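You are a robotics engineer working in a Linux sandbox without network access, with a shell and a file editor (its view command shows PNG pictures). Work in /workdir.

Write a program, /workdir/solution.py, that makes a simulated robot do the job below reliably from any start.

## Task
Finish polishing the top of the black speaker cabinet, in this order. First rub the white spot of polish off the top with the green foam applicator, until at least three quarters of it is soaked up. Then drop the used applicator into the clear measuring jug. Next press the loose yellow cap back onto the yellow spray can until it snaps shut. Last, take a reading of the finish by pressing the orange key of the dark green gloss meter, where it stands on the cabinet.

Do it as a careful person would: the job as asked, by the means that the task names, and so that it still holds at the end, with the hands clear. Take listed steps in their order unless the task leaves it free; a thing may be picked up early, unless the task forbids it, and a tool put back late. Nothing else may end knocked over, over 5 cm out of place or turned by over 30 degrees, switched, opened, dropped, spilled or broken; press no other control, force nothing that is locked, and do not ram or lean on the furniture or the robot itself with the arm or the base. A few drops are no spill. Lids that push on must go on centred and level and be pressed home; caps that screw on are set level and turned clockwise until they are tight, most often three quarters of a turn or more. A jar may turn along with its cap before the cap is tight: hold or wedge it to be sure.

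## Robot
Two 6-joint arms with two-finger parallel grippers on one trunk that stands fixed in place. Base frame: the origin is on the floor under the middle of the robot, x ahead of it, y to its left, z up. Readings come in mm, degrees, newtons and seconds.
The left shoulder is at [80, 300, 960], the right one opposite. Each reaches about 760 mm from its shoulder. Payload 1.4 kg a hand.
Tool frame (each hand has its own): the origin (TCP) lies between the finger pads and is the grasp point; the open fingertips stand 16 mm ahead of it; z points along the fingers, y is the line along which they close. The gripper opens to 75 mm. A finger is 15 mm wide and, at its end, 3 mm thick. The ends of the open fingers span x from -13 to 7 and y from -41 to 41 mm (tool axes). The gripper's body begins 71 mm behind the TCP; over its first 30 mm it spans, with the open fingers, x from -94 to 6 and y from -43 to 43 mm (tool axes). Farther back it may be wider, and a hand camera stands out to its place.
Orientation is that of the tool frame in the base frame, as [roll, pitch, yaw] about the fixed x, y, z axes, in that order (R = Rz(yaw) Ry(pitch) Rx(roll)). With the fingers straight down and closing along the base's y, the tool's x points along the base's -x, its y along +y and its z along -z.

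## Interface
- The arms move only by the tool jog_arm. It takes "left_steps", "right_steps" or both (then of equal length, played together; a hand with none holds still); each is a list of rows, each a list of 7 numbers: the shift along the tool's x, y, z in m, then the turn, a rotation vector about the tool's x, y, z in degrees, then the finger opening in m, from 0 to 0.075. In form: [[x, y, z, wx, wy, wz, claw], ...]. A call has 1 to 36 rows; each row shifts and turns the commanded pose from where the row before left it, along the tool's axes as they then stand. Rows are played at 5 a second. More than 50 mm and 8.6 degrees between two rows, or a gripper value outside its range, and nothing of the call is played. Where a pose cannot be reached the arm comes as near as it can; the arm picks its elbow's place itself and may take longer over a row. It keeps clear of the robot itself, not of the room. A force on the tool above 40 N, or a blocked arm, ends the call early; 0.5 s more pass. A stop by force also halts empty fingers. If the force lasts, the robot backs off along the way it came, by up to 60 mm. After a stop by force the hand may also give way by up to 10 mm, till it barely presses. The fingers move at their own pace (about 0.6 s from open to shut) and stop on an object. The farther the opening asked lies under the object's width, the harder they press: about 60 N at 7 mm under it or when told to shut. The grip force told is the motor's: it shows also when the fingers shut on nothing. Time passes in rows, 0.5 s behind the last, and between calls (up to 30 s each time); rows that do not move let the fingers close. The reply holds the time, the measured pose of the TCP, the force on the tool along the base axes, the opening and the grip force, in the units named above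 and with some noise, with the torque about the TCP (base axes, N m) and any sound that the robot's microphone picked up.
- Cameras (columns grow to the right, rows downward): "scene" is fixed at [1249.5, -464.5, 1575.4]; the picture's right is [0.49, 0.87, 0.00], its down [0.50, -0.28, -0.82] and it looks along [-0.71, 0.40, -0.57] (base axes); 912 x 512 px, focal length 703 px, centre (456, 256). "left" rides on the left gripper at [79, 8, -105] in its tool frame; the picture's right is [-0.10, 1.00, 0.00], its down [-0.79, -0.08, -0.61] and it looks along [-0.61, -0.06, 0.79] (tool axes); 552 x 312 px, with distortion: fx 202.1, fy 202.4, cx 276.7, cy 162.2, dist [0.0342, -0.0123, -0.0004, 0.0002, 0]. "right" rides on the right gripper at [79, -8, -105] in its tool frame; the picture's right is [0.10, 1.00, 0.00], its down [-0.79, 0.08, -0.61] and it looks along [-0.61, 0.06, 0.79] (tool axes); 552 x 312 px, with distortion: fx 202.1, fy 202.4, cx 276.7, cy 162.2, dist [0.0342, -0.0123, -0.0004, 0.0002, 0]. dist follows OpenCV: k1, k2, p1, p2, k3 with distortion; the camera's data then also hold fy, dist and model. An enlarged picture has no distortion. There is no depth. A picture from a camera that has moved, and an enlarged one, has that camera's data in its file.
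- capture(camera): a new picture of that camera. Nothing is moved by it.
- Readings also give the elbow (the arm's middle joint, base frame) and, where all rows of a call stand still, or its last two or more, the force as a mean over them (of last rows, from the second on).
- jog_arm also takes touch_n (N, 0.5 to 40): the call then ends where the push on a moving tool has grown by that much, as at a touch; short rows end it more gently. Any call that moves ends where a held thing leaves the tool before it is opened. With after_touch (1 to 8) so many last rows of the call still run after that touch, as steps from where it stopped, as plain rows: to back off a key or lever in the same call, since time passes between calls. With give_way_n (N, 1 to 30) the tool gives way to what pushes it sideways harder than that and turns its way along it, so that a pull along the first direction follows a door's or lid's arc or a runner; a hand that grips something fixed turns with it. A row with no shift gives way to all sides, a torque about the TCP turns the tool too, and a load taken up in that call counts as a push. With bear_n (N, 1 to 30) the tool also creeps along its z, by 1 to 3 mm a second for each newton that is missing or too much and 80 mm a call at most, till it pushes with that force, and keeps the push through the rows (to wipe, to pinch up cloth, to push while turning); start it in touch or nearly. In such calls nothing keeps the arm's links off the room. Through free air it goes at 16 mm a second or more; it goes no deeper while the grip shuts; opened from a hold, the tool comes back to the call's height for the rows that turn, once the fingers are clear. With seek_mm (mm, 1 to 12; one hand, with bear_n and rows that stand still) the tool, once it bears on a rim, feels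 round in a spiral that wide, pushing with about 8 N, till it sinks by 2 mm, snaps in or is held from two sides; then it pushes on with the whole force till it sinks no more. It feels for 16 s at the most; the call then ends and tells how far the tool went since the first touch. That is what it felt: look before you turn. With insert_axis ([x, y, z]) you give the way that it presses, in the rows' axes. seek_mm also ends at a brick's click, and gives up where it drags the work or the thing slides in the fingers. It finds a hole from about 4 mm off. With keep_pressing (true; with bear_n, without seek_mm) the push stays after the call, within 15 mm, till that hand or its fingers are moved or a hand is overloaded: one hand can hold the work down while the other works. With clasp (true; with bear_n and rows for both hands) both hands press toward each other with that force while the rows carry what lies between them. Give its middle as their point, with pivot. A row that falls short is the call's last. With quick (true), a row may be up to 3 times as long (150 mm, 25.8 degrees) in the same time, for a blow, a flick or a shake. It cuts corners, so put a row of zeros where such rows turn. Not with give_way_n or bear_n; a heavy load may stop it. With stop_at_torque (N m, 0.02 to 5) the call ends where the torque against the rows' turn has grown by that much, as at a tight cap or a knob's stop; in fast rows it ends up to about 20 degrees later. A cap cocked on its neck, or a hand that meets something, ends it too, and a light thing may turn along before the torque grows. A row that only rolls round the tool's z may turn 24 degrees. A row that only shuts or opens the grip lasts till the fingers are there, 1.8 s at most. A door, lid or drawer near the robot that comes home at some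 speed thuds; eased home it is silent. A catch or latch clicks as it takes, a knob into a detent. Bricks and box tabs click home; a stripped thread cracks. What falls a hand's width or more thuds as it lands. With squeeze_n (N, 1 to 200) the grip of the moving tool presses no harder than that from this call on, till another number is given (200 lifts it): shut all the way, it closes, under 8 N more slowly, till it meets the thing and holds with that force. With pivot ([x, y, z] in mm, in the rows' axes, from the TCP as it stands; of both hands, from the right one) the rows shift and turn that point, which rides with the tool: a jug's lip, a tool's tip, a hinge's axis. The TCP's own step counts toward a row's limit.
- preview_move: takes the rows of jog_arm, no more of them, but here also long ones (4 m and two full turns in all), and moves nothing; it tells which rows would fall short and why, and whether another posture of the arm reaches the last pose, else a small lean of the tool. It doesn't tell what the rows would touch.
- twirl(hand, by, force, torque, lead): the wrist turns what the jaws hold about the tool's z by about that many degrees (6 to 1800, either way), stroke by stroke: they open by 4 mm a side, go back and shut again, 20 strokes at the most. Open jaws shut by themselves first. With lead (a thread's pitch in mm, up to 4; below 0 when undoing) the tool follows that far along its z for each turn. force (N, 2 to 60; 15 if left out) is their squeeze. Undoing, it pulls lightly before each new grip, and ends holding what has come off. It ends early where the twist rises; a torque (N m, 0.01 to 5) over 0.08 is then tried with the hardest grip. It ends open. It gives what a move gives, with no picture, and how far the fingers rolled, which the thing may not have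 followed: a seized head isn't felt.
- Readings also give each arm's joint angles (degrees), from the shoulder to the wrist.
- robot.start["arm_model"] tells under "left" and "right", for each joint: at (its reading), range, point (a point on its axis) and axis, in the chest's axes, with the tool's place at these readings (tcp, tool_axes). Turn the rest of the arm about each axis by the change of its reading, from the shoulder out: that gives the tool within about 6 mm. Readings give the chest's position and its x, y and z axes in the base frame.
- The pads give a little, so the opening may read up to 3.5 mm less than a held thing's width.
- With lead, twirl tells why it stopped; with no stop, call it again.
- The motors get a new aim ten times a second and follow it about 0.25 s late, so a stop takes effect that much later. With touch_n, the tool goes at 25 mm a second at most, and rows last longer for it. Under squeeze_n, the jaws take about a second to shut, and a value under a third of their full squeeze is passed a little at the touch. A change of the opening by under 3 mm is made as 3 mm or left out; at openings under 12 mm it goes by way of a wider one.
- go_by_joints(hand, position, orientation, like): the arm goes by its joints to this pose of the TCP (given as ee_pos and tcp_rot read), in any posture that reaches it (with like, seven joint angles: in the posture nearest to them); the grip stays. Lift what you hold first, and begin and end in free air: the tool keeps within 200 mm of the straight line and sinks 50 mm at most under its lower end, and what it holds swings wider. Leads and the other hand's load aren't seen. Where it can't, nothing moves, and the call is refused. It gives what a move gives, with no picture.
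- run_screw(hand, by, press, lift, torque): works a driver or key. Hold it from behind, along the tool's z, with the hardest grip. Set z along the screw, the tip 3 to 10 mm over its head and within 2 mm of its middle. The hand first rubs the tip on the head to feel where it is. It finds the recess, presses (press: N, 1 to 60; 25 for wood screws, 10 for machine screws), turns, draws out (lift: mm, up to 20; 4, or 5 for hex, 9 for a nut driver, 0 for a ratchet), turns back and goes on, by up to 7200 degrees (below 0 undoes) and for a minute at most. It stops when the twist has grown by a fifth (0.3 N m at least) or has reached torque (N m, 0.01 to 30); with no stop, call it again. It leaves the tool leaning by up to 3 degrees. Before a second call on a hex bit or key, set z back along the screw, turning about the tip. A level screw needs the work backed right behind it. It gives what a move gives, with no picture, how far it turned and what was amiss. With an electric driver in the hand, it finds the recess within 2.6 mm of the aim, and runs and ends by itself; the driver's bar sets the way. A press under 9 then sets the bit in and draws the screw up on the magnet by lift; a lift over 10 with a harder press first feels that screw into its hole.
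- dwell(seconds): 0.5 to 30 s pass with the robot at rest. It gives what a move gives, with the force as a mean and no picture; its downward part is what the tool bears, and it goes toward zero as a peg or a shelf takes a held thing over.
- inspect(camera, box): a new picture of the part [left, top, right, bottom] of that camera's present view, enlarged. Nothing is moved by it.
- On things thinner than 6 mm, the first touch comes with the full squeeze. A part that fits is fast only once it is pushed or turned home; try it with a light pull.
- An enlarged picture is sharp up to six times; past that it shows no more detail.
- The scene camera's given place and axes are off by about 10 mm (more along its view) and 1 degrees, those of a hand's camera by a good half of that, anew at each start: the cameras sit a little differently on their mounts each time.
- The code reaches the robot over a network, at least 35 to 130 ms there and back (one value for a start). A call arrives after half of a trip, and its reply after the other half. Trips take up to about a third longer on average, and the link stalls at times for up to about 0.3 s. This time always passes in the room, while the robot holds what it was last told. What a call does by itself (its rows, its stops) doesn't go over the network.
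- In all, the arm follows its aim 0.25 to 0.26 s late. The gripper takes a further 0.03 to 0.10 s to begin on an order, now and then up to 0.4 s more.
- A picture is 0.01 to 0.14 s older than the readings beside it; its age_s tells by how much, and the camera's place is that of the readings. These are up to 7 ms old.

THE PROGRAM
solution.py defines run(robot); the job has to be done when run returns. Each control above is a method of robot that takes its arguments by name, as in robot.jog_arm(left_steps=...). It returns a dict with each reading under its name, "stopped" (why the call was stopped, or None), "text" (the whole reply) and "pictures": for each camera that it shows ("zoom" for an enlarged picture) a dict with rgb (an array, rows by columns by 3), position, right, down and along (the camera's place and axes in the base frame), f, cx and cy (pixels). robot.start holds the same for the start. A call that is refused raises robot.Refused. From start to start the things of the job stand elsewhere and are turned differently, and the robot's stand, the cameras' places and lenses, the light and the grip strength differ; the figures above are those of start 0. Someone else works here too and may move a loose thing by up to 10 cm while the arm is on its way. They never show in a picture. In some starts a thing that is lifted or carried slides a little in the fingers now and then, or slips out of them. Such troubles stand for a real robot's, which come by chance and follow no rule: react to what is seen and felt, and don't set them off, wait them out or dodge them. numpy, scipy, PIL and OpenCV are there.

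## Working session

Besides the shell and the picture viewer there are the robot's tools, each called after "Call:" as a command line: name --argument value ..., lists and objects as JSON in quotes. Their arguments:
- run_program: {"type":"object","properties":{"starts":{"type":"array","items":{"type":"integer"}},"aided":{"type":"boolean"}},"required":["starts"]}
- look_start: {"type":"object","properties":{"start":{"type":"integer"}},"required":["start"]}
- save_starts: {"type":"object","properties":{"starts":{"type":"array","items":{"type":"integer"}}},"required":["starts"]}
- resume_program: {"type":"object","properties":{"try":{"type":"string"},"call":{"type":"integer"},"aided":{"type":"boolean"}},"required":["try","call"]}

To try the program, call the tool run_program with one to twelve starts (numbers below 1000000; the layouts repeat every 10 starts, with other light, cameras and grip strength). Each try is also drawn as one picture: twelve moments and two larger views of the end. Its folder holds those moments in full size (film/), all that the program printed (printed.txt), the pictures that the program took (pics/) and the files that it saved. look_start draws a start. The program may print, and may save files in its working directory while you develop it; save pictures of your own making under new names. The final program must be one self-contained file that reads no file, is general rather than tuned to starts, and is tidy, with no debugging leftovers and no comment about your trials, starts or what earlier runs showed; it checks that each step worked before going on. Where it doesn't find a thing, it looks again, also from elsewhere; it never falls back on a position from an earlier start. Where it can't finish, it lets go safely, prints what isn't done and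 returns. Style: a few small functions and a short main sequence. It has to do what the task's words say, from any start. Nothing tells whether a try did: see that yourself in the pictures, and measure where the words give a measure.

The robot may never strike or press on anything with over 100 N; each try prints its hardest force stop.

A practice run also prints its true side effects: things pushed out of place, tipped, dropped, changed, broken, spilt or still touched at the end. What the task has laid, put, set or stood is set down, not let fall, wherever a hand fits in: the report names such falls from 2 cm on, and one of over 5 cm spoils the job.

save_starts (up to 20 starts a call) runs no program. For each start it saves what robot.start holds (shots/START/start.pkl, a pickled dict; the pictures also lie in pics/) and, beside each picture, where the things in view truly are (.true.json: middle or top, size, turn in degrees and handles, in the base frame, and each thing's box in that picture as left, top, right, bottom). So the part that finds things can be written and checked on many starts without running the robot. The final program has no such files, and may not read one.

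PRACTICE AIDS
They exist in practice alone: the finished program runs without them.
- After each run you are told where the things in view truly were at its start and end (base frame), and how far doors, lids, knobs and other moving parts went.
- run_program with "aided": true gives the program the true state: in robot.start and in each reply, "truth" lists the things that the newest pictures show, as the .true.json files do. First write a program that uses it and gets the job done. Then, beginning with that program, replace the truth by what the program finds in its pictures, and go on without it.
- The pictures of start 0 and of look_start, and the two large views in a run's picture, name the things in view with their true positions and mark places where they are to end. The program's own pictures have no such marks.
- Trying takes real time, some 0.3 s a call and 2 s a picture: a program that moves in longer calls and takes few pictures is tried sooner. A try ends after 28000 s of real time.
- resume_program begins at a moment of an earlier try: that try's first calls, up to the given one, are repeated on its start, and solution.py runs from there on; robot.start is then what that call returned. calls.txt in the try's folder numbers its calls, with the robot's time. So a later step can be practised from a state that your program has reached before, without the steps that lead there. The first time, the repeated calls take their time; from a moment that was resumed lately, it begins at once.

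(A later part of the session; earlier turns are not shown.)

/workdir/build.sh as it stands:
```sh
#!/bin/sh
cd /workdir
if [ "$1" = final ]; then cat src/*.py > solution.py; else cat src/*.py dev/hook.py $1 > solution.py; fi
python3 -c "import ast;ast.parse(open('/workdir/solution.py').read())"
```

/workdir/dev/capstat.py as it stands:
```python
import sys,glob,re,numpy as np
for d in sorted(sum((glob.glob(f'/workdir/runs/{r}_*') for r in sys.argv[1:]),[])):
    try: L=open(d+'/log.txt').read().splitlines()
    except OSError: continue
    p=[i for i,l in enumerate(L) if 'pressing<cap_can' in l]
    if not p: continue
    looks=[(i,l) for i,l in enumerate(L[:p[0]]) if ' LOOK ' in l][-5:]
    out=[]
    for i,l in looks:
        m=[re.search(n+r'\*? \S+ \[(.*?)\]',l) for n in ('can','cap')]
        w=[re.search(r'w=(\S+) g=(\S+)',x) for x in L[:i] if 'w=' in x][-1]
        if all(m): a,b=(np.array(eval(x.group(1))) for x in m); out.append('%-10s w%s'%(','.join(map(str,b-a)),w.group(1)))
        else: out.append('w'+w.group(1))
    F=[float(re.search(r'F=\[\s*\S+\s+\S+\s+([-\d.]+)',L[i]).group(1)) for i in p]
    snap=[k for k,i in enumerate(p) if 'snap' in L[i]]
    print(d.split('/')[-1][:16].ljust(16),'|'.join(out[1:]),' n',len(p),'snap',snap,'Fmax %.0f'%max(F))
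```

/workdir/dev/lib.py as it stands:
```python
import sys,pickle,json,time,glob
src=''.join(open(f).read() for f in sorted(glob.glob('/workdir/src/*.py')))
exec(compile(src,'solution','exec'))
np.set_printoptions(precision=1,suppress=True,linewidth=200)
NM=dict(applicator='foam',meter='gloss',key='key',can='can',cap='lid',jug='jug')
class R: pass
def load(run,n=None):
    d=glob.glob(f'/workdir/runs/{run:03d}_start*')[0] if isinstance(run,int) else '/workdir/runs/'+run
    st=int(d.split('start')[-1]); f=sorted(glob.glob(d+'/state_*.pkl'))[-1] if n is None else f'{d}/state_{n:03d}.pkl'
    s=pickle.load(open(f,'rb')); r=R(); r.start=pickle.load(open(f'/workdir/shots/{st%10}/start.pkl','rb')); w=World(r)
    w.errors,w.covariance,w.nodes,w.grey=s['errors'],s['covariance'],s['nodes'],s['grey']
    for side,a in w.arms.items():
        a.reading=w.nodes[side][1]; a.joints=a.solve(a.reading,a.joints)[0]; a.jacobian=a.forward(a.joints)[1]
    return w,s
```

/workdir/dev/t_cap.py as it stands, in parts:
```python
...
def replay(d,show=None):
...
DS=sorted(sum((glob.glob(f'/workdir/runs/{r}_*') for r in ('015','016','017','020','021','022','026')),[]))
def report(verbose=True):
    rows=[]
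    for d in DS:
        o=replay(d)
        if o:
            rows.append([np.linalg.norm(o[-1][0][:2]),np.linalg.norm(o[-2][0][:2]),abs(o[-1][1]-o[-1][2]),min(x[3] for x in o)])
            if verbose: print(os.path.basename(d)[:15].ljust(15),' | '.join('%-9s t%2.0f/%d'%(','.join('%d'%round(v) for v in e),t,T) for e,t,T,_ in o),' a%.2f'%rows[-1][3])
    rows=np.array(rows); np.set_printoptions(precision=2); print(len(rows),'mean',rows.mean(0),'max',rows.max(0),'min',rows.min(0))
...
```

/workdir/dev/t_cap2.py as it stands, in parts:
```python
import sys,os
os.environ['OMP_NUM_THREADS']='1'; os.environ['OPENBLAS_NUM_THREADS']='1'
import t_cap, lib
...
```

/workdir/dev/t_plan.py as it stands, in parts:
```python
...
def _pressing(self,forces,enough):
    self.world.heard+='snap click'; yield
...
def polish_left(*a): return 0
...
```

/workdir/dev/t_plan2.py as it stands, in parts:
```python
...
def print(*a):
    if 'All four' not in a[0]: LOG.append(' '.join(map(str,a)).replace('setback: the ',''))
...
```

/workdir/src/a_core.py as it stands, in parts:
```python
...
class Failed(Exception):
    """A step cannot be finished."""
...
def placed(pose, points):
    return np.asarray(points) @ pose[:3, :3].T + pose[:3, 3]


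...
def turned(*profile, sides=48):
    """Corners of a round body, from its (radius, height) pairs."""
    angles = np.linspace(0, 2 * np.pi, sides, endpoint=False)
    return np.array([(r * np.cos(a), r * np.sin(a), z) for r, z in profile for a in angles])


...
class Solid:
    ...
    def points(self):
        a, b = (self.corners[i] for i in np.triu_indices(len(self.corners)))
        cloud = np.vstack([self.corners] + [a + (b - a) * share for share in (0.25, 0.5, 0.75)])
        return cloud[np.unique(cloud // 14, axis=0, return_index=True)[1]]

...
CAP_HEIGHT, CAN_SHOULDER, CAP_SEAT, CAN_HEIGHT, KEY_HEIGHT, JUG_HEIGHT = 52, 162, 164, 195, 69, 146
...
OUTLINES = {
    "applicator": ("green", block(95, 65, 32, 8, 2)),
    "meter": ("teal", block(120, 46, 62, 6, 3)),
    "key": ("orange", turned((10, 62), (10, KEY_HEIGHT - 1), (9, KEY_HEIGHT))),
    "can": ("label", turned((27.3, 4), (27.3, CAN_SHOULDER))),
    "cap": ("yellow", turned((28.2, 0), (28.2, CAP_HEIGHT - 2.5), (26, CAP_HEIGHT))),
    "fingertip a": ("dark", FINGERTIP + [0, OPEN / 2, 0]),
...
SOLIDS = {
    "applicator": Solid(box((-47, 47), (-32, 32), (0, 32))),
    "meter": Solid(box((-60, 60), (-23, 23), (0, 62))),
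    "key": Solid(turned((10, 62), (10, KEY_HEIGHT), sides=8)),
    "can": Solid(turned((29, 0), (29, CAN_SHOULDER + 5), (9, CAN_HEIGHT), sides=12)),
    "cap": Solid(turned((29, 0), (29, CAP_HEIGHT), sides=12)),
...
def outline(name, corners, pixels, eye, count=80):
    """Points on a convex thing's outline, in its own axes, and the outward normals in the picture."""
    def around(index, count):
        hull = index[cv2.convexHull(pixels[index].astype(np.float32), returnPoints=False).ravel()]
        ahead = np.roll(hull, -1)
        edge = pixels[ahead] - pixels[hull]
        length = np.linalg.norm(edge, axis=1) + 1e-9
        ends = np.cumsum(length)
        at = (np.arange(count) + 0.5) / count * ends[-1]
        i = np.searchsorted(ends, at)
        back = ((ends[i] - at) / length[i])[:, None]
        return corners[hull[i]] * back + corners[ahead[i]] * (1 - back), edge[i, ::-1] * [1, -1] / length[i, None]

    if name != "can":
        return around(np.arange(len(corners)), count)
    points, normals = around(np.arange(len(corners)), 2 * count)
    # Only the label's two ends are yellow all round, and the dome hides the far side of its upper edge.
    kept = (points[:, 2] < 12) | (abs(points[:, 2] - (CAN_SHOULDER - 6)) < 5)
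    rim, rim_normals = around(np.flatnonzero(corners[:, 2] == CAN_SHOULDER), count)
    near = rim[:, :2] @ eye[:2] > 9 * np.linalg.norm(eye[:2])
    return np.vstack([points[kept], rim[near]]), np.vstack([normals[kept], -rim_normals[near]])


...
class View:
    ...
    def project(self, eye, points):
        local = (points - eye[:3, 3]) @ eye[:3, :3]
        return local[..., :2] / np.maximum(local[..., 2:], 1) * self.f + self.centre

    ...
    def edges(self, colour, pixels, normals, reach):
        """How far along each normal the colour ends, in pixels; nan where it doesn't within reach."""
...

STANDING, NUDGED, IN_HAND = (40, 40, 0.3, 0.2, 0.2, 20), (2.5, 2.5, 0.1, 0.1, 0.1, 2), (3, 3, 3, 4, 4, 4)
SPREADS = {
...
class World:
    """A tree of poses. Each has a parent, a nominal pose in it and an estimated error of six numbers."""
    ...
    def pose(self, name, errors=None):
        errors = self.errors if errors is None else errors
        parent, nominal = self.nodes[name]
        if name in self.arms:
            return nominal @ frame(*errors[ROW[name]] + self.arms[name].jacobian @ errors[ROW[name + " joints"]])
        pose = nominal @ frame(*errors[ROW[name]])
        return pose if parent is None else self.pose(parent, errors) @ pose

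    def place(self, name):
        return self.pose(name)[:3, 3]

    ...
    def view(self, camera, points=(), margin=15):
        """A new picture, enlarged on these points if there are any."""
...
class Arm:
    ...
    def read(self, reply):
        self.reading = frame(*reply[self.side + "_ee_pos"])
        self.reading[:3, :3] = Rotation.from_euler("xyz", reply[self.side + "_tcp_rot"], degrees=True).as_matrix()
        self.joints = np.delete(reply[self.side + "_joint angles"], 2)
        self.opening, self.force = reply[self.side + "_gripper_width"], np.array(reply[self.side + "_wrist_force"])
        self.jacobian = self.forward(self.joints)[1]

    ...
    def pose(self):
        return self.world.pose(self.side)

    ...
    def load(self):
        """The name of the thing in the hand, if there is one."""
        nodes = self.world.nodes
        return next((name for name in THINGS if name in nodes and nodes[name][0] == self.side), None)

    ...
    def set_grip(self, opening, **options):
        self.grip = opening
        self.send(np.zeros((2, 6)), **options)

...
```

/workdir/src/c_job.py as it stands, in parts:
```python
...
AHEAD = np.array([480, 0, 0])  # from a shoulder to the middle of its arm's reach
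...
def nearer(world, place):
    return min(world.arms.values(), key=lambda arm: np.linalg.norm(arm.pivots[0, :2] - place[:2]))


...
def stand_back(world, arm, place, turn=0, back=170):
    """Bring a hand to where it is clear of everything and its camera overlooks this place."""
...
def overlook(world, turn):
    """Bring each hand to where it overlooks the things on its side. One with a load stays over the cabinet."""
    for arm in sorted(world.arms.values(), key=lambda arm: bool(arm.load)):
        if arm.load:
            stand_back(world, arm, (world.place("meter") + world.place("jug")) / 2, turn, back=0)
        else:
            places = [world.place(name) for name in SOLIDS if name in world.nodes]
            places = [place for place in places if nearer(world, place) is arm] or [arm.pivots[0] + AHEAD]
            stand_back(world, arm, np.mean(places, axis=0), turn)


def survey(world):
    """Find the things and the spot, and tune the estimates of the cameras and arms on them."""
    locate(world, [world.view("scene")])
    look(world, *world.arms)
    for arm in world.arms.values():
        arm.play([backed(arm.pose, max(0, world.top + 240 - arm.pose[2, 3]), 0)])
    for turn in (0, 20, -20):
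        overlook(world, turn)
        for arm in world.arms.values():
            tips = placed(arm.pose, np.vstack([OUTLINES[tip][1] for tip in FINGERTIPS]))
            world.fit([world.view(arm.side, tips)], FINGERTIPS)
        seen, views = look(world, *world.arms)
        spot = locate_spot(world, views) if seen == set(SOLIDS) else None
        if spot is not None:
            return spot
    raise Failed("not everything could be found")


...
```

```bash
cd /workdir; python3 - <<'E'
s=open('src/a_core.py').read()
old=s[s.index('    if name != "can":\n        return around'):s.index("    # Only the label's two ends")]
new='''    points, normals = around(np.arange(len(corners)), 2 * count if name == "can" else count)
    if name == "cap" and eye[2] - CAP_HEIGHT < 0.3 * np.linalg.norm(eye[:2]):
        kept = points[:, 2] < CAP_HEIGHT - 8  # seen at a grazing angle, its top mirrors the room
        return points[kept], normals[kept]
    if name != "can":
        return points, normals
'''
s=s.replace(old,new).replace("(3, 3, 3, 4, 4, 4)","(3, 3, 3, 2, 2, 2)")
open('src/a_core.py','w').write(s)
E
cd dev; cat > t_cap3.py <<'E'
import sys,os
os.environ['OMP_NUM_THREADS']='1'; os.environ['OPENBLAS_NUM_THREADS']='1'
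import t_cap, lib
from t_cap import *
cv2.setNumThreads(1)
m0=World.marks
def marks(self,view,name,pose):
    p,n,s=m0(self,view,name,pose)
    if name=='cap' and view.camera=='scene': return p[:0],n[:0],0
    return p,n,s
World.marks=marks
if len(sys.argv)>1:
    r=float(sys.argv[1]); OUTLINES['cap']=("yellow", turned((r, 0), (r, CAP_HEIGHT - 2.5), (26, CAP_HEIGHT)))
report()
E
python3 t_cap3.py > o1.txt & python3 t_cap3.py 27.7 > o2.txt; wait; cat o1.txt o2.txt; rm o_*.txt; python3 - <<'E'
import json,glob
for t in json.load(open(glob.glob('/workdir/shots/8/**/*scene*.true.json',recursive=True)[0])) if 1 else []: print(t)
E
```

```text
015_start0      2,4,-2    t 1/1 | 6,3,-2    t 1/2 | 1,1,1     t 2/2 | 0,1,1     t 1/0  a1.00
015_start11     4,3,-5    t 1/1 | 6,5,-7    t 1/1 | 3,2,-2    t 3/2 | 2,2,-1    t 1/1  a0.97
015_start13     3,3,12    t 6/0 | 0,1,0     t 3/4 | 0,1,-1    t 2/3 | 1,2,-1    t 2/2  a0.78
015_start16     4,2,-4    t 1/1 | 7,1,-8    t 3/5 | 3,1,-4    t 5/6 | 2,0,-1    t 1/1  a0.91
015_start2      3,4,-3    t 0/0 | 7,2,-4    t 3/1 | 2,1,0     t 3/2 | 1,1,1     t 5/4  a1.00
015_start3      2,1,-2    t 3/1 | 3,3,-3    t 6/1 | 1,2,-1    t 4/3 | 1,2,-1    t 1/1  a0.99
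015_start4      1,7,-3    t 0/1 | 8,3,-1    t 3/2 | 2,1,1     t 1/1 | 0,-1,1    t 3/1  a0.99
015_start6      2,-3,-2   t 4/0 | 4,0,-3    t 3/4 | 2,0,-3    t 2/3 | 2,0,-3    t 1/1  a0.87
015_start7      3,5,-3    t 0/0 | 9,5,-7    t 1/1 | 3,3,-2    t 2/0 | 2,1,0     t 3/1  a1.00
015_start8      5,1,-2    t 4/0 | 1,0,-2    t 3/4 | 1,0,-2    t 1/1 | 2,0,-3    t 1/1  a0.99
015_start9      5,2,-5    t 1/1 | 7,4,-6    t 2/2 | 2,2,-3    t 5/5 | 1,1,-1    t 1/1  a0.88
021_start1      7,5,-4    t 0/1 | 8,7,-6    t 2/1 | 2,3,-1    t 2/2 | 1,3,0     t 0/1  a0.99
021_start5      2,2,-2    t 5/1 | 4,1,-3    t 5/3 | 2,1,-2    t 5/4 | 2,1,-2    t 1/2  a1.00
021_start7      5,3,-3    t 1/0 | 5,5,-2    t 5/4 | 0,3,1     t 5/4 | -1,1,2    t 5/3  a1.00
021_start9      5,3,-3    t 1/0 | 8,5,-4    t 7/6 | 1,2,-1    t 4/2 | 0,1,0     t 6/4  a1.00
022_start0      2,1,-1    t 3/0 | 2,3,-2    t 7/5 | 2,2,-2    t 2/5 | 1,1,-1    t 2/2  a1.00
022_start2      7,2,-5    t 0/1 | 9,3,-5    t 5/4 | 2,1,0     t 9/8 | 1,0,1     t 8/7  a1.00
022_start3      6,2,-4    t 0/1 | 8,4,-6    t 3/3 | 4,3,-1    t 6/5 | 2,2,0     t10/8  a1.00
022_start9      7,3,-5    t 0/1 | 7,5,-4    t 6/5 | 2,2,-1    t 3/2 | 0,1,1     t 5/4  a1.00
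026_start381938 6,2,-4    t 1/0 | 8,4,-3    t 3/2 | 2,2,0     t 4/4 | 0,2,1     t 8/7  a1.00
20 mean [1.78 2.52 0.88 0.97] max [3.12 4.54 2.14 1.  ] min [0.62 0.77 0.17 0.78]
015_start0      1,2,-1    t 1/1 | 4,2,-1    t 1/2 | -2,0,3    t 2/2 | -3,1,2    t 1/0  a1.00
015_start11     3,2,-4    t 1/1 | 5,4,-6    t 1/1 | 1,1,-1    t 3/2 | 0,1,0     t 1/1  a0.98
015_start13     2,3,12    t 6/0 | 0,1,0     t 3/4 | 0,0,-1    t 2/3 | -1,1,-1   t 2/2  a0.82
015_start16     3,1,-3    t 1/1 | 5,1,-7    t 4/5 | 1,0,-2    t 5/6 | -1,0,0    t 0/1  a1.00
015_start2      2,3,-2    t 0/0 | 5,2,-3    t 3/1 | 0,0,1     t 3/2 | -1,0,2    t 5/4  a1.00
015_start3      1,1,-2    t 3/1 | 3,3,-3    t 5/1 | 0,1,-1    t 3/3 | 0,2,-1    t 1/1  a1.00
015_start4      0,5,-2    t 0/1 | 6,2,0     t 2/2 | 0,0,1     t 1/1 | -2,-2,2   t 3/1  a0.97
015_start6      2,-3,-1   t 4/0 | 3,0,-3    t 2/4 | 1,0,-2    t 1/3 | 1,0,-2    t 1/1  a0.87
015_start7      2,4,-2    t 0/0 | 7,4,-6    t 1/1 | 2,2,-1    t 2/0 | 1,0,1     t 3/1  a1.00
015_start8      4,0,-2    t 4/0 | 0,-1,-2   t 3/4 | 0,-1,-1   t 1/1 | 1,0,-2    t 0/1  a1.00
015_start9      4,1,-4    t 1/1 | 5,3,-5    t 2/2 | 0,1,-1    t 5/5 | -1,0,1    t 1/1  a1.00
021_start1      5,4,-3    t 0/1 | 6,6,-4    t 2/1 | 0,2,0     t 2/2 | -1,2,2    t 0/1  a0.97
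021_start5      1,1,-1    t 5/1 | 3,1,-3    t 5/3 | 1,1,-1    t 5/4 | 0,1,-1    t 2/2  a0.99
021_start7      3,2,-2    t 1/0 | 3,4,-1    t 5/4 | -2,1,2    t 6/4 | -3,0,3    t 5/3  a1.00
021_start9      4,2,-2    t 1/0 | 5,4,-3    t 7/6 | -1,1,0    t 4/2 | -2,0,1    t 6/4  a1.00
022_start0      1,0,-1    t 3/0 | 1,3,-1    t 7/5 | 1,2,-1    t 3/5 | 0,1,0     t 1/2  a1.00
022_start2      6,1,-3    t 0/1 | 6,3,-4    t 5/4 | 0,0,1     t 8/8 | -1,0,2    t 8/7  a1.00
022_start3      4,2,-3    t 0/1 | 6,3,-4    t 3/3 | 1,2,0     t 6/5 | 0,1,1     t 9/8  a1.00
022_start9      5,2,-3    t 0/1 | 4,4,-3    t 6/5 | 0,1,1     t 3/2 | -2,0,2    t 5/4  a1.00
026_start381938 4,1,-3    t 1/0 | 5,3,-2    t 2/2 | -1,1,2    t 4/4 | -2,1,2    t 8/7  a1.00
20 mean [1.51 1.29 0.9  0.98] max [2.91 2.42 2.27 1.  ] min [0.61 0.33 0.15 0.82]
time_s
things
```

```bash
cd /workdir/dev; sed -i 's/^World.marks=marks/if len(sys.argv)<3: World.marks=marks/; s/^report()/report(False)/' t_cap3.py; python3 t_cap3.py 27.9 > o1.txt & python3 t_cap3.py 27.9 both > o2.txt; wait; cat o1.txt o2.txt; grep -h -A8 '"lid\|cap' /workdir/shots/8/*/*scene*.true.json /workdir/shots/8/*scene*.true.json 2>/dev/null | head -20; sed -n 1,200p ../runs/025_start381938/printed.txt | cut -c1-200
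```

```text
20 mean [1.33 1.61 0.98 0.97] max [2.17 2.93 2.34 1.  ] min [0.23 0.42 0.11 0.81]
20 mean [1.01 1.14 0.62 0.96] max [2.37 2.05 1.39 1.  ] min [0.34 0.23 0.   0.84]
{"time_s": 0.0, "things": [{"name": "green foam applicator", "centre": [590.0, 170.0, 767.0], "corners": [[545.0, 200.0, 767.0], [545.0, 140.0, 780.0], [635.0, 140.0, 754.0], [635.0, 200.0, 754.0]], "top_z": 782.0, "box": [427, 408, 511, 493]}, {"name": "measuring jug", "centre": [590.0, 315.0, 823.0], "size": [173.0, 120.0, 145.0], "yaw": 90.0, "tilt": 0, "foot_top_z": [751.0, 896.0], "handles": [[590.0, 395.0, 830.0]], "box": [512, 383, 666, 512]}, {"name": "furniture polish can", "centre": [537.0, -201.0, 847.0], "size": [57.0, 57.0, 195.0], "yaw": 145.0, "tilt": 0, "foot_top_z": [750.0, 945.0], "box": [274, 213, 324, 332]}, {"name": "orange meter key", "centre": [623.0, -80.0, 816.0], "handles": [[623.0, -80.0, 819.0]], "moves": "slides", "axis": [0.0, 0.0, -1.0], "now": -0.0, "shut_open": [0.0, 3.0], "box": [302, 342, 318, 355]}, {"name": "masking disc", "centre": [592.0, 221.0, 747.0], "size": [189.0, 189.0, 7.0], "yaw": 90.0, "tilt": 0, "foot_top_z": [744.0, 751.0], "box": [424, 421, 581, 512]}, {"name": "masking disc", "centre": [593.0, 428.0, 747.0], "size": [189.0, 189.0, 7.0], "yaw": 127.0, "tilt": 0, "foot_top_z": [744.0, 751.0], "box": [612, 505, 680, 512]}, {"name": "lid", "centre": [650.0, -190.0, 776.0], "size": [57.0, 57.0, 52.0], "yaw": 90.0, "tilt": 0, "foot_top_z": [750.0, 802.0], "box": [226, 323, 271, 374]}, {"name": "gloss meter", "centre": [590.0, -80.0, 781.0], "size": [46.0, 120.0, 62.0], "yaw": 90.0, "tilt": 0, "foot_top_z": [750.0, 812.0], "box": [286, 314, 371, 399]}, {"name": "masked speaker cabinet", "centre": [592.0, 305.0, 584.0], "size": [1090.0, 215.0, 333.0], "yaw":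 90.0, "tilt": 0, "foot_top_z": [417.0, 750.0], "box": [203, 302, 700, 512]}, {"name": "masking disc", "centre": [593.0, 634.0, 747.0], "size": [189.0, 189.0, 7.0], "yaw": 164.0, "tilt": 0, "foot_top_z": [744.0, 751.0]}]}
Setback: the cap did not snap shut
Setback: the right arm has no room to stand back
Setback: the right arm has no room to stand back
Setback: the right arm has no room to stand back
Setback: the right arm has no room to stand back
Setback: the right arm has no room to stand back
Setback: the right arm has no room to stand back
Setback: the right arm has no room to stand back
Stopped, as the right arm has no room to stand back. Not done: cap the can; take the reading.
```

```bash
cd /workdir; python3 - <<'E'
s=open('src/a_core.py').read()
s=s.replace('turned((28.2, 0), (28.2, CAP_HEIGHT - 2.5)','turned((27.9, 0), (27.9, CAP_HEIGHT - 2.5)')
open('src/a_core.py','w').write(s)
s=open('src/c_job.py').read()
old=s[s.index('    for arm in sorted(world.arms.values(), key=lambda arm: bool(arm.load)):'):s.index('def survey')]
new='''    for arm in sorted(world.arms.values(), key=lambda arm: bool(arm.load)):
        if arm.load:
            places = [world.place("meter"), world.place("jug"), arm.taken_from[:3, 3], arm.taken_from[:3, 3]]
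        else:
            places = [world.place(name) for name in SOLIDS if name in world.nodes]
            places = [place for place in places if nearer(world, place) is arm] or [arm.pivots[0] + AHEAD]
        with suppress(Failed):
            stand_back(world, arm, np.mean(places, axis=0), turn, back=0 if arm.load else 170)


'''
s=s.replace(old,new)
open('src/c_job.py','w').write(s)
E
cat dev/probe_move.py dev/probe_slip_low.py; cat dev/t_plan.py | head -60
```

```text
# probe: the belief about each thing is made wrong once, just before the way to it is planned
_rng = None
def _displace(world, names):
    global _rng
    if _rng is None: _rng = np.random.default_rng(int(abs(world.start['scene']['position'][0]) * 1000))
    mid = np.median([world.place(n)[0] for n in SOLIDS if n in world.nodes and world.nodes[n][0] == 'top'])
    for _ in range(3000):
        a, r = _rng.uniform(0, 2 * np.pi), _rng.uniform(35, 100)
        p = world.place(names[0])
        move = frame(r * np.cos(a), r * np.sin(a)) @ frame(*p, wz=_rng.uniform(-20, 20)) @ frame(*-p)
        new = move @ world.pose(names[0])
        pts = placed(new, SOLIDS[names[0]].points)
        others = [n for n in SOLIDS if n not in names and n in world.nodes and world.nodes[n][0] == 'top']
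        hands = np.vstack([placed(a.pose @ q, s.points) for a in world.arms.values() for s, q in hand_parts(a.opening) + [(CAMERA_STALK, frame())]] + [placed(world.pose(a.load), SOLIDS[a.load].points) for a in world.arms.values() if a.load])
        if abs(new[0, 3] - mid) < 70 and SOLIDS[names[0]].distance(new, hands).min() > 15 and min(SOLIDS[n].distance(world.pose(n), pts).min() for n in others) > 25: break
    else:
        _log('NO ROOM to displace', names); return
    for n in names: world.put(n, move @ world.pose(n), 'top', NUDGED)
    _log(f"{_S['n']:3d} DISPLACED", names, new[:3, 3] - p)
def _once(f, names):
    done = []
    def g(world, *a):
        if not done: done.append(1); _displace(world, names)
        return f(world, *a)
    return g
ways_to_applicator = _once(ways_to_applicator, ['applicator'])
drop_poses = _once(drop_poses, ['jug'])
ways_to_cap = _once(ways_to_cap, ['cap'])
over_can = _once(over_can, ['can'])
take_reading = _once(take_reading, ['meter', 'key'])


# probe: the fingers let go of each carried thing once, after a random length of way
_rng = None; _carry = dict(way=0, done=set()); _WAY = dict(applicator=(35, 260), cap=(35, 110))
_send0 = Arm.send
def _send(self, steps, **options):
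    global _rng
    if _rng is None: _rng = np.random.default_rng(int(abs(self.world.start['scene']['position'][0]) * 1000))
    name = self.load
    if name and self.grip == 0 and name not in _carry['done']:
        limit = _carry.setdefault(name, _rng.uniform(*_WAY[name]))
        for i, step in enumerate(steps):
            _carry['way'] += np.linalg.norm(step[:3])
            if _carry['way'] > limit:
                _send0(self, steps[:i + 1], **options)
                _log(f"{_S['n']:3d} SLIP", name, round(limit), self.world.place(name) - [0, 0, self.world.top])
                self.grip = OPEN; _send0(self, np.zeros((3, 6))); self.grip = 0; _send0(self, np.zeros((2, 6)))
                _carry['done'].add(name); _carry['way'] = 0
                raise Failed('the probe let it slip')
        return _send0(self, steps, **options)
    return _send0(self, steps, **options)
Arm.send = _send
# planning-only harness: ideal arms, ideal perception
import sys,pickle,glob,time,collections,builtins
src=''.join(open(f).read() for f in sorted(glob.glob('/workdir/src/*.py')))
exec(compile(src,'solution','exec'))
np.set_printoptions(precision=0,suppress=True,linewidth=200)
START=pickle.load(open('/workdir/shots/0/start.pkl','rb')); FRICTION[:]=0
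class Fake:
    class Refused(Exception): pass
    def __init__(s): s.start=START; s.state={k:v for k,v in START.items() if k.startswith(('left','right'))}; s.w=None
    def dwell(s,seconds): return dict(s.state,text='',stopped=None)
    def jog_arm(s,**k):
        side='left' if 'left_steps' in k else 'right'; arm=s.w.arms[side]; pose=arm.reading; q=arm.joints
        for r in k[side+'_steps']:
            pose=pose@frame(*np.array(r[:3])*1000,*r[3:6]); sol=arm.solve(pose,q)
            if sol: q=sol[0]
        s.state.update({side+'_ee_pos':pose[:3,3],side+'_tcp_rot':Rotation.from_matrix(pose[:3,:3]).as_euler('xyz',degrees=True),side+'_joint angles':np.insert(q,2,0),
           side+'_gripper_width':r[6]*1000 if r[6]>0 else {9:47,18:53,45:55,20:0}.get(k.get('squeeze_n'),s.state[side+'_gripper_width'])})
        return dict(s.state,text='',stopped=None)
@contextmanager
def _pressing(self,forces,enough):
    self.world.heard+='snap click'; yield
Arm.pressing=_pressing
def look(world,*c,close=()): return set(SOLIDS),[]
def locate(world,views): return set(SOLIDS)
def locate_spot(world,views): return world.spot
def polish_left(*a): return 0
def green_in_jug(*a): return 999
World.view=lambda *a,**k:None; World.fit=lambda *a:None
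_choose=choose
def choose(arm,ways,what,wanted,**o):
    t=time.time(); w=_choose(arm,ways,what,wanted,**o); r=arm.room(w,**o)
    if r<min(wanted,6) or time.time()-t>4: LOG.append(f'{what}:{r:.0f}/{time.time()-t:.0f}s')
    return w
def print(*a):
    if 'All four' not in a[0]: LOG.append(' '.join(map(str,a)).replace('setback: the ',''))
def layout(seed,moved,hard):
    g=np.random.default_rng(seed); cx=g.choice([490,540,540,590]); cy=g.choice([0,50,100])
    can=g.uniform((-85,-135),(-35,-70))
    if hard: cx=g.choice([540,590]); can[0]=g.uniform(-45,-35)
    L=dict(meter=(cx,cy-130,0),cap=(cx+60,cy-240,0),can=(cx+can[0],cy-130+can[1],0),applicator=(cx+g.uniform(-8,8),cy+g.uniform(120,132),g.uniform(-12,12)),jug=(cx,cy+250,0))
    spot=np.array([cx+g.uniform(-14,10),cy+g.uniform(-28,-18)]); what=''
    if moved:
        what=g.choice(['cap','can','applicator','jug','meter'],p=[.3,.2,.3,.1,.1])
        for _ in range(999):
            a=g.uniform(0,6.3); d=g.uniform(30,100); p=(L[what][0]+d*np.cos(a),L[what][1]+d*np.sin(a),L[what][2]+g.uniform(-25,25))
            P=frame(p[0],p[1],750,wz=p[2]); pts=placed(P,SOLIDS[what].points)
            if abs(p[0]-cx)<82 and p[1]>cy-262 and np.linalg.norm(p[:2]-spot)>(80 if what in('meter','jug','applicator') else 55) and all(SOLIDS[n].distance(frame(v[0],v[1],750,wz=v[2]),pts).min()>(35 if 'can' in (n,what) and 'cap' in (n,what) else 20) for n,v in L.items() if n!=what): L[what]=p; break
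    return L,spot,what
_World=World
def World(robot):
    w=_World(robot); robot.w=w
    for n,(x,y,a) in L.items(): w.put(n,frame(x,y,750,wz=a),'top',NUDGED)
    w.put('key',w.pose('meter')@frame(33),'top',NUDGED); w.spot=spot+turned((20,0),sides=8)[:,:2]
    return w
a,b,moved,hard=map(int,sys.argv[1:5]); bad=0
for seed in range(a,b):
    L,spot,what=layout(seed,moved,hard); LOG=[]; t=time.time(); run(Fake()); bad+=any('Stopped' in l for l in LOG)
    if LOG: builtins.print(seed,what,np.array(L[what]) if what else '','meter',np.array(L['meter'][:2]),'can',np.array(L['can'][:2]),f'{time.time()-t:.0f}s',dict(collections.Counter(l[:60] for l in LOG)),flush=True)
builtins.print('failed',bad,'of',b-a)
```

```bash
cd /workdir/dev; python3 - <<'E'
s=open('t_plan.py').read()
s=s.replace('''def _pressing(self,forces,enough):
    self.world.heard+='snap click'; yield''','''def _pressing(self,forces,enough=None):
    w=self.world; key=self.load or 'key'; w.count=getattr(w,'count',collections.Counter()); w.count[key]+=1
    if not SETBACK or w.count[key]>2: w.heard+='snap click'
    yield''')
s=s.replace('def polish_left(*a): return 0','def polish_left(w,*a): return 1 if SETBACK and w.count["applicator"]<2 else 0')
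s=s.replace('a,b,moved,hard=map(int,sys.argv[1:5]); bad=0','''_sb=stand_back
def stand_back(world,arm,*a,**k):
    try: _sb(world,arm,*a,**k)
    except Failed as f: LOG.append(f'SB {arm.load} {f}'); raise
a,b,moved,hard,SETBACK=map(int,sys.argv[1:6]); bad=0''')
s=s.replace("if 'All four' not in a[0]:","if 'All four' not in a[0] and not any(k in str(a[-1]) for k in ('not snap','not click','polish is left')):")
open('t_plan.py','w').write(s)
E
export OMP_NUM_THREADS=1 OPENBLAS_NUM_THREADS=1; (timeout 500 python3 t_plan.py 0 16 0 0 1 > o1.txt 2>&1 &  timeout 500 python3 t_plan.py 100 116 0 1 1 > o2.txt 2>&1; wait); cat o1.txt o2.txt | cut -c1-300
```

```text
8   meter [ 540 -130] can [ 504. -244.] 21s {'Setback: the right arm finds no clear way': 1}
15   meter [590 -30] can [ 546. -143.] 18s {'take the cap:6/3s': 1}
failed 0 of 16
103   meter [ 590 -130] can [ 554. -253.] 18s {'take the cap:2/3s': 1}
105   meter [590 -80] can [ 549. -209.] 20s {'take the cap:4/3s': 1}
106   meter [590 -30] can [ 555. -157.] 21s {'take the cap:-0/3s': 1}
111   meter [ 540 -130] can [ 503. -232.] 21s {'Setback: the right arm finds no clear way': 1}
failed 0 of 16
```

```bash
cd /workdir; cat > dev/probe_nosnap.py <<'E'


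# probe: the first attempt to cap the can is given up before the press
_set0 = set_on_can
def set_on_can(world, arm, done=[]):
    _set0(world, arm)
    if not done:
        done.append(1); arm.set_grip(0, squeeze_n=45); raise Failed('the probe skipped the press')
E
./build.sh dev/probe_nosnap.py
```

```text
(no output)
```

Call:
run_program --starts '[381938,3,2,9]' --aided true

```text
start 381938: the program ran to its end; ended at 243 s after 202 calls; force stops 0; side effects: none; picture: runs/029_start381938/film.png
truly, at the start (base frame, mm): green foam applicator middle [590.0, 170.0, 767.0]; measuring jug middle [590.0, 315.0, 823.0], turned 90.0 degrees; furniture polish can middle [537.0, -201.0, 847.0], turned 145.0 degrees; orange meter key middle [623.0, -80.0, 816.0], slid to -0.0 (shut 0.0, open 3.0); masking disc middle [592.0, 221.0, 747.0], turned 90.0 degrees; masking disc middle [593.0, 428.0, 747.0], turned 127.0 degrees; lid middle [650.0, -190.0, 776.0], turned 90.0 degrees; gloss meter middle [590.0, -80.0, 781.0], turned 90.0 degrees; masked speaker cabinet middle [592.0, 305.0, 584.0], turned 90.0 degrees; masking disc middle [593.0, 634.0, 747.0], turned 164.0 degrees
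truly, at the end (base frame, mm): green foam applicator middle [591.0, 301.0, 802.0]; measuring jug middle [590.0, 315.0, 823.0], turned 90.0 degrees; furniture polish can middle [536.0, -204.0, 847.0], turned 145.0 degrees; orange meter key middle [623.0, -80.0, 816.0], slid to -0.0 (shut 0.0, open 3.0); lid middle [536.0, -204.0, 940.0], turned 65.0 degrees; gloss meter middle [590.0, -80.0, 781.0], turned 90.0 degrees; masking disc middle [593.0, 221.0, 747.0], turned 90.0 degrees; masking disc middle [593.0, 428.0, 747.0], turned 127.0 degrees
truly, parts that move: orange meter key slides from 0 (shut) to 3 (open) mm: -0 at the start, -0 to 3 on the way, -0 at the end
Setback: the probe skipped the press
All four steps are done.

start 3: the program ran to its end; ended at 207 s after 192 calls; force stops 0; side effects: none; picture: runs/029_start3/film.png
truly, at the start (base frame, mm): green foam applicator middle [590.0, 120.0, 767.0]; measuring jug middle [590.0, 265.0, 823.0], turned 90.0 degrees; furniture polish can middle [511.0, -203.0, 847.0], turned -103.0 degrees; orange meter key middle [623.0, -130.0, 816.0], slid to -0.0 (shut 0.0, open 3.0); masking disc middle [593.0, 378.0, 747.0], turned 127.0 degrees; masking disc middle [592.0, 171.0, 747.0], turned 90.0 degrees; gloss meter middle [590.0, -130.0, 781.0], turned 90.0 degrees; lid middle [650.0, -240.0, 776.0], turned 90.0 degrees; masked speaker cabinet middle [592.0, 255.0, 584.0], turned 90.0 degrees; masking disc middle [593.0, 584.0, 747.0], turned 164.0 degrees
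truly, at the end (base frame, mm): green foam applicator middle [591.0, 243.0, 802.0]; measuring jug middle [590.0, 265.0, 823.0], turned 90.0 degrees; furniture polish can middle [510.0, -206.0, 847.0], turned -103.0 degrees; orange meter key middle [623.0, -130.0, 816.0], slid to -0.0 (shut 0.0, open 3.0); lid middle [510.0, -206.0, 940.0], turned 87.0 degrees; gloss meter middle [590.0, -130.0, 781.0], turned 90.0 degrees; masking disc middle [592.0, 171.0, 747.0], turned 90.0 degrees; masking disc middle [593.0, 378.0, 747.0], turned 127.0 degrees; masking disc middle [593.0, 584.0, 747.0], turned 164.0 degrees
truly, parts that move: orange meter key slides from 0 (shut) to 3 (open) mm: -0 at the start, -0 to 3 on the way, -0 at the end
Setback: the probe skipped the press
All four steps are done.

start 2: the program ran to its end; ended at 228 s after 202 calls; force stops 0; side effects: none; picture: runs/029_start2/film.png
truly, at the start (base frame, mm): green foam applicator middle [533.0, 127.0, 767.0]; measuring jug middle [540.0, 265.0, 823.0], turned 90.0 degrees; furniture polish can middle [476.0, -214.0, 847.0], turned -1.0 degrees; orange meter key middle [573.0, -130.0, 816.0], slid to -0.0 (shut 0.0, open 3.0); masking disc middle [543.0, 378.0, 747.0], turned 127.0 degrees; lid middle [600.0, -240.0, 776.0], turned 90.0 degrees; masking disc middle [542.0, 171.0, 747.0], turned 90.0 degrees; gloss meter middle [540.0, -130.0, 781.0], turned 90.0 degrees; masked speaker cabinet middle [542.0, 255.0, 584.0], turned 90.0 degrees; masking disc middle [543.0, 584.0, 747.0], turned 164.0 degrees
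truly, at the end (base frame, mm): green foam applicator middle [546.0, 251.0, 802.0]; measuring jug middle [540.0, 265.0, 823.0], turned 90.0 degrees; furniture polish can middle [477.0, -215.0, 847.0], turned -1.0 degrees; orange meter key middle [573.0, -130.0, 816.0], slid to -0.0 (shut 0.0, open 3.0); lid middle [477.0, -215.0, 940.0], turned 80.0 degrees; gloss meter middle [540.0, -130.0, 781.0], turned 90.0 degrees; masking disc middle [543.0, 171.0, 747.0], turned 90.0 degrees; masking disc middle [543.0, 378.0, 747.0], turned 127.0 degrees; masking disc middle [543.0, 584.0, 747.0], turned 164.0 degrees
truly, parts that move: orange meter key slides from 0 (shut) to 3 (open) mm: -0 at the start, -0 to 3 on the way, -0 at the end
Setback: the probe skipped the press
All four steps are done.

start 9: the program ran to its end; ended at 226 s after 193 calls; force stops 0; side effects: none; picture: runs/029_start9/film.png
truly, at the start (base frame, mm): green foam applicator middle [540.0, 170.0, 767.0]; measuring jug middle [540.0, 315.0, 823.0], turned 90.0 degrees; furniture polish can middle [462.0, -159.0, 847.0], turned 20.0 degrees; orange meter key middle [573.0, -80.0, 816.0], slid to -0.0 (shut 0.0, open 3.0); masking disc middle [542.0, 221.0, 747.0], turned 90.0 degrees; masking disc middle [543.0, 428.0, 747.0], turned 127.0 degrees; lid middle [600.0, -190.0, 776.0], turned 90.0 degrees; gloss meter middle [540.0, -80.0, 781.0], turned 90.0 degrees; masked speaker cabinet middle [542.0, 305.0, 584.0], turned 90.0 degrees; masking disc middle [543.0, 634.0, 747.0], turned 164.0 degrees
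truly, at the end (base frame, mm): green foam applicator middle [540.0, 291.0, 802.0]; measuring jug middle [540.0, 315.0, 823.0], turned 90.0 degrees; furniture polish can middle [463.0, -161.0, 847.0], turned 20.0 degrees; orange meter key middle [573.0, -80.0, 816.0], slid to -0.0 (shut 0.0, open 3.0); lid middle [463.0, -161.0, 940.0], turned 93.0 degrees; gloss meter middle [540.0, -80.0, 781.0], turned 90.0 degrees; masking disc middle [543.0, 221.0, 747.0], turned 90.0 degrees; masking disc middle [543.0, 428.0, 747.0], turned 127.0 degrees
truly, parts that move: orange meter key slides from 0 (shut) to 3 (open) mm: -0 at the start, -0 to 3 on the way, -0 at the end
Setback: the probe skipped the press
All four steps are done.
```

```bash
cd /workdir; python3 dev/capstat.py 029; for d in runs/029_*; do echo $d; grep "LOOK\|SAY" $d/log.txt | awk '/SAY|LOOK/' | sed 's/app.*| can/can/; s/| jug.*//' | tail -n 17 | head -15; done; grep -n "pressing<cap_can" runs/029_start381938/log.txt | cut -c1-200
```

```text
029_start2       2,1,0      w55.9|0,0,1      w55.9|0,0,0      w55.9|0,0,1      w55.9  n 7 snap [5] Fmax 13
029_start3       1,1,-2     w55.5|1,1,0      w55.5|1,1,1      w55.5|1,1,1      w55.5  n 6 snap [4] Fmax 12
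029_start381938  -1,1,0     w55.4|-1,1,2     w55.4|-1,1,3     w55.4|-1,1,1     w55.4  n 6 snap [4] Fmax 12
029_start9       2,2,-1     w55.9|0,1,1      w55.6|1,0,1      w55.6|0,1,1      w55.6  n 6 snap [4] Fmax 9
runs/029_start2
 70 LOOK can 0.89 [-13,-4,2] | cap 1.00 [-13,-5,2] 
 78 LOOK can 0.92 [-13,-5,3] | cap 1.00 [-13,-6,3] 
 86 LOOK can 0.93 [-12,-5,3] | cap 1.00 [-12,-6,3] 
 93 LOOK can 0.92 [-12,-5,3] | cap 1.00 [-12,-6,3] 
100 LOOK can 0.93 [-12,-5,3] | cap 0.91 [-12,-5,3] 
106 LOOK can 0.89 [-12,-5,3] | cap 0.98 [-10,-3,5] 
119 LOOK can 0.91 [-11,-5,3] | cap 0.99 [-11,-4,4] 
132 LOOK can 0.92 [-11,-5,4] | cap 1.00 [-11,-5,4] 
135 SAY Setback: the probe skipped the press
144 LOOK can 0.94 [-11,-6,3] | cap 1.00 [-9,-5,3] 
148 LOOK can 0.94 [-11,-5,3] | cap 1.00 [-9,-4,3] 
153 LOOK can 0.87 [-11,-6,3] | cap 1.00 [-11,-6,4] 
159 LOOK can 0.90 [-11,-6,3] | cap 1.00 [-11,-6,3] 
165 LOOK can 0.92 [-11,-6,3] | cap 1.00 [-11,-6,4] 
185 LOOK can 0.93 [-12,-5,3] | cap 0.93 [-12,-6,3] 
runs/029_start3
 64 LOOK can 0.84 [0,-5,1] | cap 1.00 [0,-5,0] 
 73 LOOK can 0.87 [1,-5,2] | cap 0.99 [0,-5,1] 
 81 LOOK can 0.93 [2,-4,1] | cap 1.00 [1,-4,0] 
 86 LOOK can 0.85 [2,-4,1] | cap 1.00 [2,-4,0] 
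 93 LOOK can 0.93 [2,-4,1] | cap 0.95 [2,-3,2] 
100 LOOK can 0.91 [2,-4,0] | cap 1.00 [3,-3,2] 
106 LOOK can 0.92 [2,-4,0] | cap 1.00 [2,-4,1] 
114 LOOK can 0.92 [2,-4,0] | cap 1.00 [3,-4,1] 
120 SAY Setback: the probe skipped the press
131 LOOK can 0.91 [2,-3,0] | cap 1.00 [3,-2,-2] 
135 LOOK can 0.82 [2,-3,0] | cap 1.00 [3,-2,-2] 
140 LOOK can 0.90 [1,-4,0] | cap 1.00 [2,-3,0] 
145 LOOK can 0.92 [2,-4,-1] | cap 1.00 [3,-3,0] 
156 LOOK can 0.93 [2,-4,-1] | cap 1.00 [3,-3,0] 
174 LOOK can 0.56 [3,-3,-1] | cap 0.70 [3,-4,-1] 
runs/029_start381938
 64 LOOK can 0.72 [-3,-10,8] | cap 1.00 [-3,-11,8] 
 73 LOOK can 0.75 [-3,-10,8] | cap 1.00 [-3,-11,8] 
 81 LOOK can 0.13 [-3,-8,9] | cap 1.00 [-3,-10,9] 
 93 LOOK can 0.49 [-3,-8,7] | cap 1.00 [-3,-11,7] 
101 LOOK can 0.46 [-3,-8,7] | cap 1.00 [2,-6,3] 
107 LOOK can 0.88 [-1,-7,7] | cap 1.00 [6,-5,4] 
114 LOOK can 0.86 [-1,-8,6] | cap 1.00 [5,-5,3] 
123 LOOK can 0.85 [-1,-8,6] | cap 1.00 [0,-6,6] 
125 SAY Setback: the probe skipped the press
134 LOOK can 0.77 [0,-7,7] | cap 1.00 [1,-6,6] 
138 LOOK can 0.72 [0,-7,7] | cap 1.00 [-1,-6,7] 
143 LOOK can 0.88 [-1,-9,7] | cap 1.00 [-2,-8,9] 
149 LOOK can 0.86 [-1,-9,6] | cap 1.00 [-2,-8,9] 
158 LOOK can 0.84 [-1,-9,7] | cap 1.00 [-2,-8,8] 
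178 LOOK can 0.56 [-1,-7,7] | cap 0.95 [-1,-8,6] 
runs/029_start9
 67 LOOK can 0.86 [-11,-5,7] | cap 0.91 [-11,-5,7] 
 76 LOOK can 0.86 [-11,-4,8] | cap 0.92 [-10,-5,8] 
 84 LOOK can 0.88 [-11,-5,8] | cap 0.98 [-10,-5,8] 
 89 LOOK can 0.90 [-11,-5,8] | cap 0.98 [-10,-5,7] 
 96 LOOK can 0.89 [-11,-5,8] | cap 0.98 [-10,-4,8] 
102 LOOK can 0.85 [-10,-4,8] | cap 0.99 [-9,-2,8] 
107 LOOK can 0.91 [-10,-4,7] | cap 1.00 [-9,-3,8] 
113 LOOK can 0.89 [-10,-4,7] | cap 1.00 [-9,-3,7] 
118 SAY Setback: the probe skipped the press
127 LOOK can 0.94 [-10,-4,6] | cap 0.98 [-8,-2,5] 
131 LOOK can 0.90 [-10,-4,6] | cap 0.96 [-8,-2,5] 
136 LOOK can 0.86 [-10,-5,6] | cap 1.00 [-10,-4,7] 
142 LOOK can 0.87 [-10,-4,6] | cap 1.00 [-9,-4,7] 
148 LOOK can 0.87 [-10,-4,6] | cap 1.00 [-10,-3,7] 
166 LOOK can 1.00 [-11,-2,6] | cap nan [-10,-3,6] 
108:164 t=196 jog r n=2 pressing<cap_can  pos=[ 538.8 -203.3  949.9] F=[-1.5 -0.3  2.8] w=55.4 g=44.9  
109:165 t=198 jog r n=2 pressing<cap_can  pos=[ 538.7 -203.4  949.2] F=[1.1 1.  6.2] w=55.4 g=44.7  
110:166 t=199 jog r n=2 pressing<cap_can  pos=[ 538.  -202.8  948.6] F=[-0.6  0.2  7. ] w=55.4 g=45.2  
111:167 t=200 jog r n=2 pressing<cap_can  pos=[ 538.1 -203.6  947.9] F=[-3.7  0.8  7.3] w=55.4 g=44.7  
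112:168 t=201 jog r n=2 pressing<cap_can  pos=[ 538.1 -202.5  946.7] F=[ 1.8  0.6 11.6] w=55.4 g=45.5  ['heard: snap']
113:169 t=202 jog r n=5 pressing<cap_can  pos=[ 539.  -202.5  949. ] F=[-4.6 -0.4  0.3] w=55.4 g=44.6  
```

```bash
cd /workdir/dev; cat > t_cap4.py <<'E'
import sys,os
os.environ['OMP_NUM_THREADS']='1'; os.environ['OPENBLAS_NUM_THREADS']='1'
import t_cap, lib
from t_cap import *
cv2.setNumThreads(1)
L0=t_cap.locate; ROWS=[]
def locate(w,views):
    seen=L0(w,views); r=[]
    for v in (views[3],views[1]):
      eye=w.pose('right camera')
      for name in ('cap','can'):
        P=w.pose(name); p,n,s=w.marks(v,name,P)
        if len(p)==0: r+=[np.nan]*2; continue
        q=placed(P,p); sc=v.f/np.linalg.norm(q-eye[:3,3],axis=1)
        g=v.edges(OUTLINES[name][0],v.project(eye,q),n,2+2.5*sc)/sc
        side=abs(n[:,0])>0.93
        r+=[np.nanmean(g[side]) if np.isfinite(g[side]).any() else np.nan,np.nanmean(g[~side]) if np.isfinite(g[~side]).any() else np.nan]
    ROWS.append(r+[np.linalg.norm(w.place('cap')+[0,0,10]-eye[:3,3]),views[3].f]); return seen
t_cap.locate=locate
out=[]
for d in DS[int(sys.argv[1])::2]:
    ROWS.clear(); o=replay(d)
    if o and len(o)==4: out.append(np.array(ROWS))
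np.set_printoptions(precision=2); out=np.array(out); print(np.nanmean(out,0)); print(np.nanstd(out,0))
E
python3 t_cap4.py 0 > o1.txt 2>&1 & python3 t_cap4.py 1 > o2.txt 2>&1; wait; cat o1.txt o2.txt | grep -v -i warn
```

```text
[[ -0.85  -0.03   0.    -0.11  -0.84  -0.1    0.94   0.22 142.31 415.39]
 [ -0.51  -0.04   0.54  -0.08  -0.52  -0.1    0.63   0.01 142.57 276.26]
 [  0.25  -0.02   0.53  -0.03   0.21  -0.06   0.46   0.07 140.55 276.96]
 [  0.15   0.09   0.46  -0.05   0.16   0.02   0.55   0.1  139.91 274.77]]
[[ 0.28  0.09  0.08  0.08  0.24  0.1   0.93  0.04  8.2  21.83]
 [ 0.41  0.07  0.21  0.05  0.39  0.12  0.52  0.04  7.41  8.71]
 [ 0.23  0.04  0.35  0.07  0.24  0.08  0.43  0.08  7.88  8.39]
 [ 0.13  0.29  0.21  0.03  0.12  0.2   0.36  0.05  7.98  8.49]]
  np.set_printoptions(precision=2); out=np.array(out); print(np.nanmean(out,0)); print(np.nanstd(out,0))
  var = nanvar(a, axis=axis, dtype=dtype, out=out, ddof=ddof,
[[ -0.73  -0.09   0.17    nan  -0.69  -0.19   0.25   0.37 142.69 412.04]
 [ -0.9   -0.07   0.8   -0.1   -0.93  -0.11   0.77  -0.04 141.75 275.17]
 [  0.25   0.04   0.72   0.01   0.22   0.05   0.79   0.01 140.14 272.04]
 [  0.23  -0.02   0.56  -0.03   0.22  -0.04   0.52   0.1  139.69 271.11]]
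[[ 0.47  0.1   0.     nan  0.42  0.22  0.16  0.18  7.54 18.15]
 [ 0.15  0.08  0.23  0.05  0.18  0.1   0.97  0.07  7.12 10.  ]
 [ 0.1   0.05  0.21  0.13  0.12  0.07  0.23  0.16  7.08  8.4 ]
 [ 0.09  0.02  0.19  0.04  0.07  0.02  0.24  0.06  7.09  8.71]]
```

```bash
cd /workdir; for r in 029_start381938 029_start3 015_start7; do awk '/squeeze_n.: 18/{f=1} f{print} /pressing<cap_can/{if(f)exit}' runs/$r/log.txt | grep -v LOOK | sed 's/.*pos=\[\(.*\)\] F=.*\] w=/\1 w=/' | awk '{printf "%s:%s,%s  ", $3,$4,$5}'; echo; echo; done
```

```text
786.7:w=52.7,g=15.8  857.5:w=52.6,g=15.2  1001.4:w=52.6,g=15.1  1011.:w=52.6,g=15.2  992.2:w=52.6,g=14.7  992.1:w=52.6,g=15.2  991.7:w=52.6,g=14.6  976.4:w=55.7,g=19.7  969.8:w=55.7,g=20.4  970.1:w=55.7,g=19.4  970.6:w=55.7,g=19.7  972.7:w=55.7,g=20.0  951.9:w=55.7,g=19.5  951.2:w=55.4,g=44.7  Setback::the,probe  951.:w=55.4,g=44.9  1000.6:w=74.6,g=0.1  1012.:w=55.4,g=44.0  1005.2:w=55.4,g=44.9  997.6:w=74.6,g=0.1  1005.3:w=55.4,g=44.7  1000.2:w=55.4,g=44.7  986.4:w=55.4,g=44.5  984.1:w=55.4,g=44.9  969.6:w=55.4,g=44.3  964.7:w=55.4,g=44.8  964.7:w=55.4,g=45.2  965.1:w=55.4,g=45.0  967.1:w=55.4,g=44.2  952.:w=55.4,g=44.6  951.3:w=55.4,g=45.1  951.3:w=55.4,g=44.7  950.3:w=55.4,g=44.9  950.4:w=55.4,g=45.1  949.9:w=55.4,g=44.9  

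774.4:w=52.9,g=13.8  849.4:w=52.8,g=14.4  889.4:w=52.8,g=14.1  1080.7:w=52.8,g=14.4  993.3:w=52.8,g=14.6  971.5:w=55.4,g=20.4  972.3:w=55.6,g=22.0  954.4:w=55.6,g=21.8  954.1:w=55.6,g=21.8  954.2:w=55.6,g=22.1  955.4:w=55.6,g=22.1  944.:w=55.6,g=21.9  942.:w=55.6,g=21.4  940.6:w=55.6,g=21.8  940.6:w=55.6,g=22.1  940.:w=55.6,g=22.0  938.6:w=55.5,g=40.4  Setback::the,probe  938.5:w=55.5,g=40.8  1007.:w=74.8,g=0.0  1009.6:w=74.8,g=0.0  990.9:w=55.5,g=40.7  1000.3:w=55.5,g=40.2  1074.3:w=55.5,g=40.7  1002.8:w=74.8,g=0.1  993.4:w=55.5,g=40.3  989.7:w=55.5,g=39.9  974.1:w=55.5,g=40.7  961.5:w=55.5,g=40.8  958.2:w=55.5,g=40.7  957.9:w=55.5,g=40.5  957.8:w=55.5,g=40.4  957.6:w=55.5,g=40.4  954.9:w=55.5,g=40.6  955.2:w=55.5,g=40.3  940.1:w=55.5,g=40.1  940.1:w=55.5,g=39.9  937.9:w=55.5,g=39.8  

775.5:w=53.0,g=14.3  803.1:w=53.0,g=14.7  881.5:w=52.6,g=15.0  1082.6:w=52.6,g=14.8  998.3:w=52.6,g=14.5  974.9:w=53.8,g=20.9  972.9:w=55.8,g=20.7  972.4:w=55.8,g=20.9  972.5:w=55.8,g=21.6  968.2:w=55.8,g=20.5  968.1:w=55.8,g=20.8  968.2:w=55.8,g=21.2  968.3:w=55.8,g=20.8  968.3:w=55.8,g=21.1  952.4:w=55.8,g=21.1  952.9:w=55.8,g=20.7  954.7:w=55.8,g=20.7  940.3:w=55.8,g=21.1  939.9:w=55.8,g=20.9  939.2:w=55.8,g=20.6  938.6:w=55.8,g=20.9  938.8:w=55.4,g=48.7  938.5:w=55.4,g=49.0  
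```

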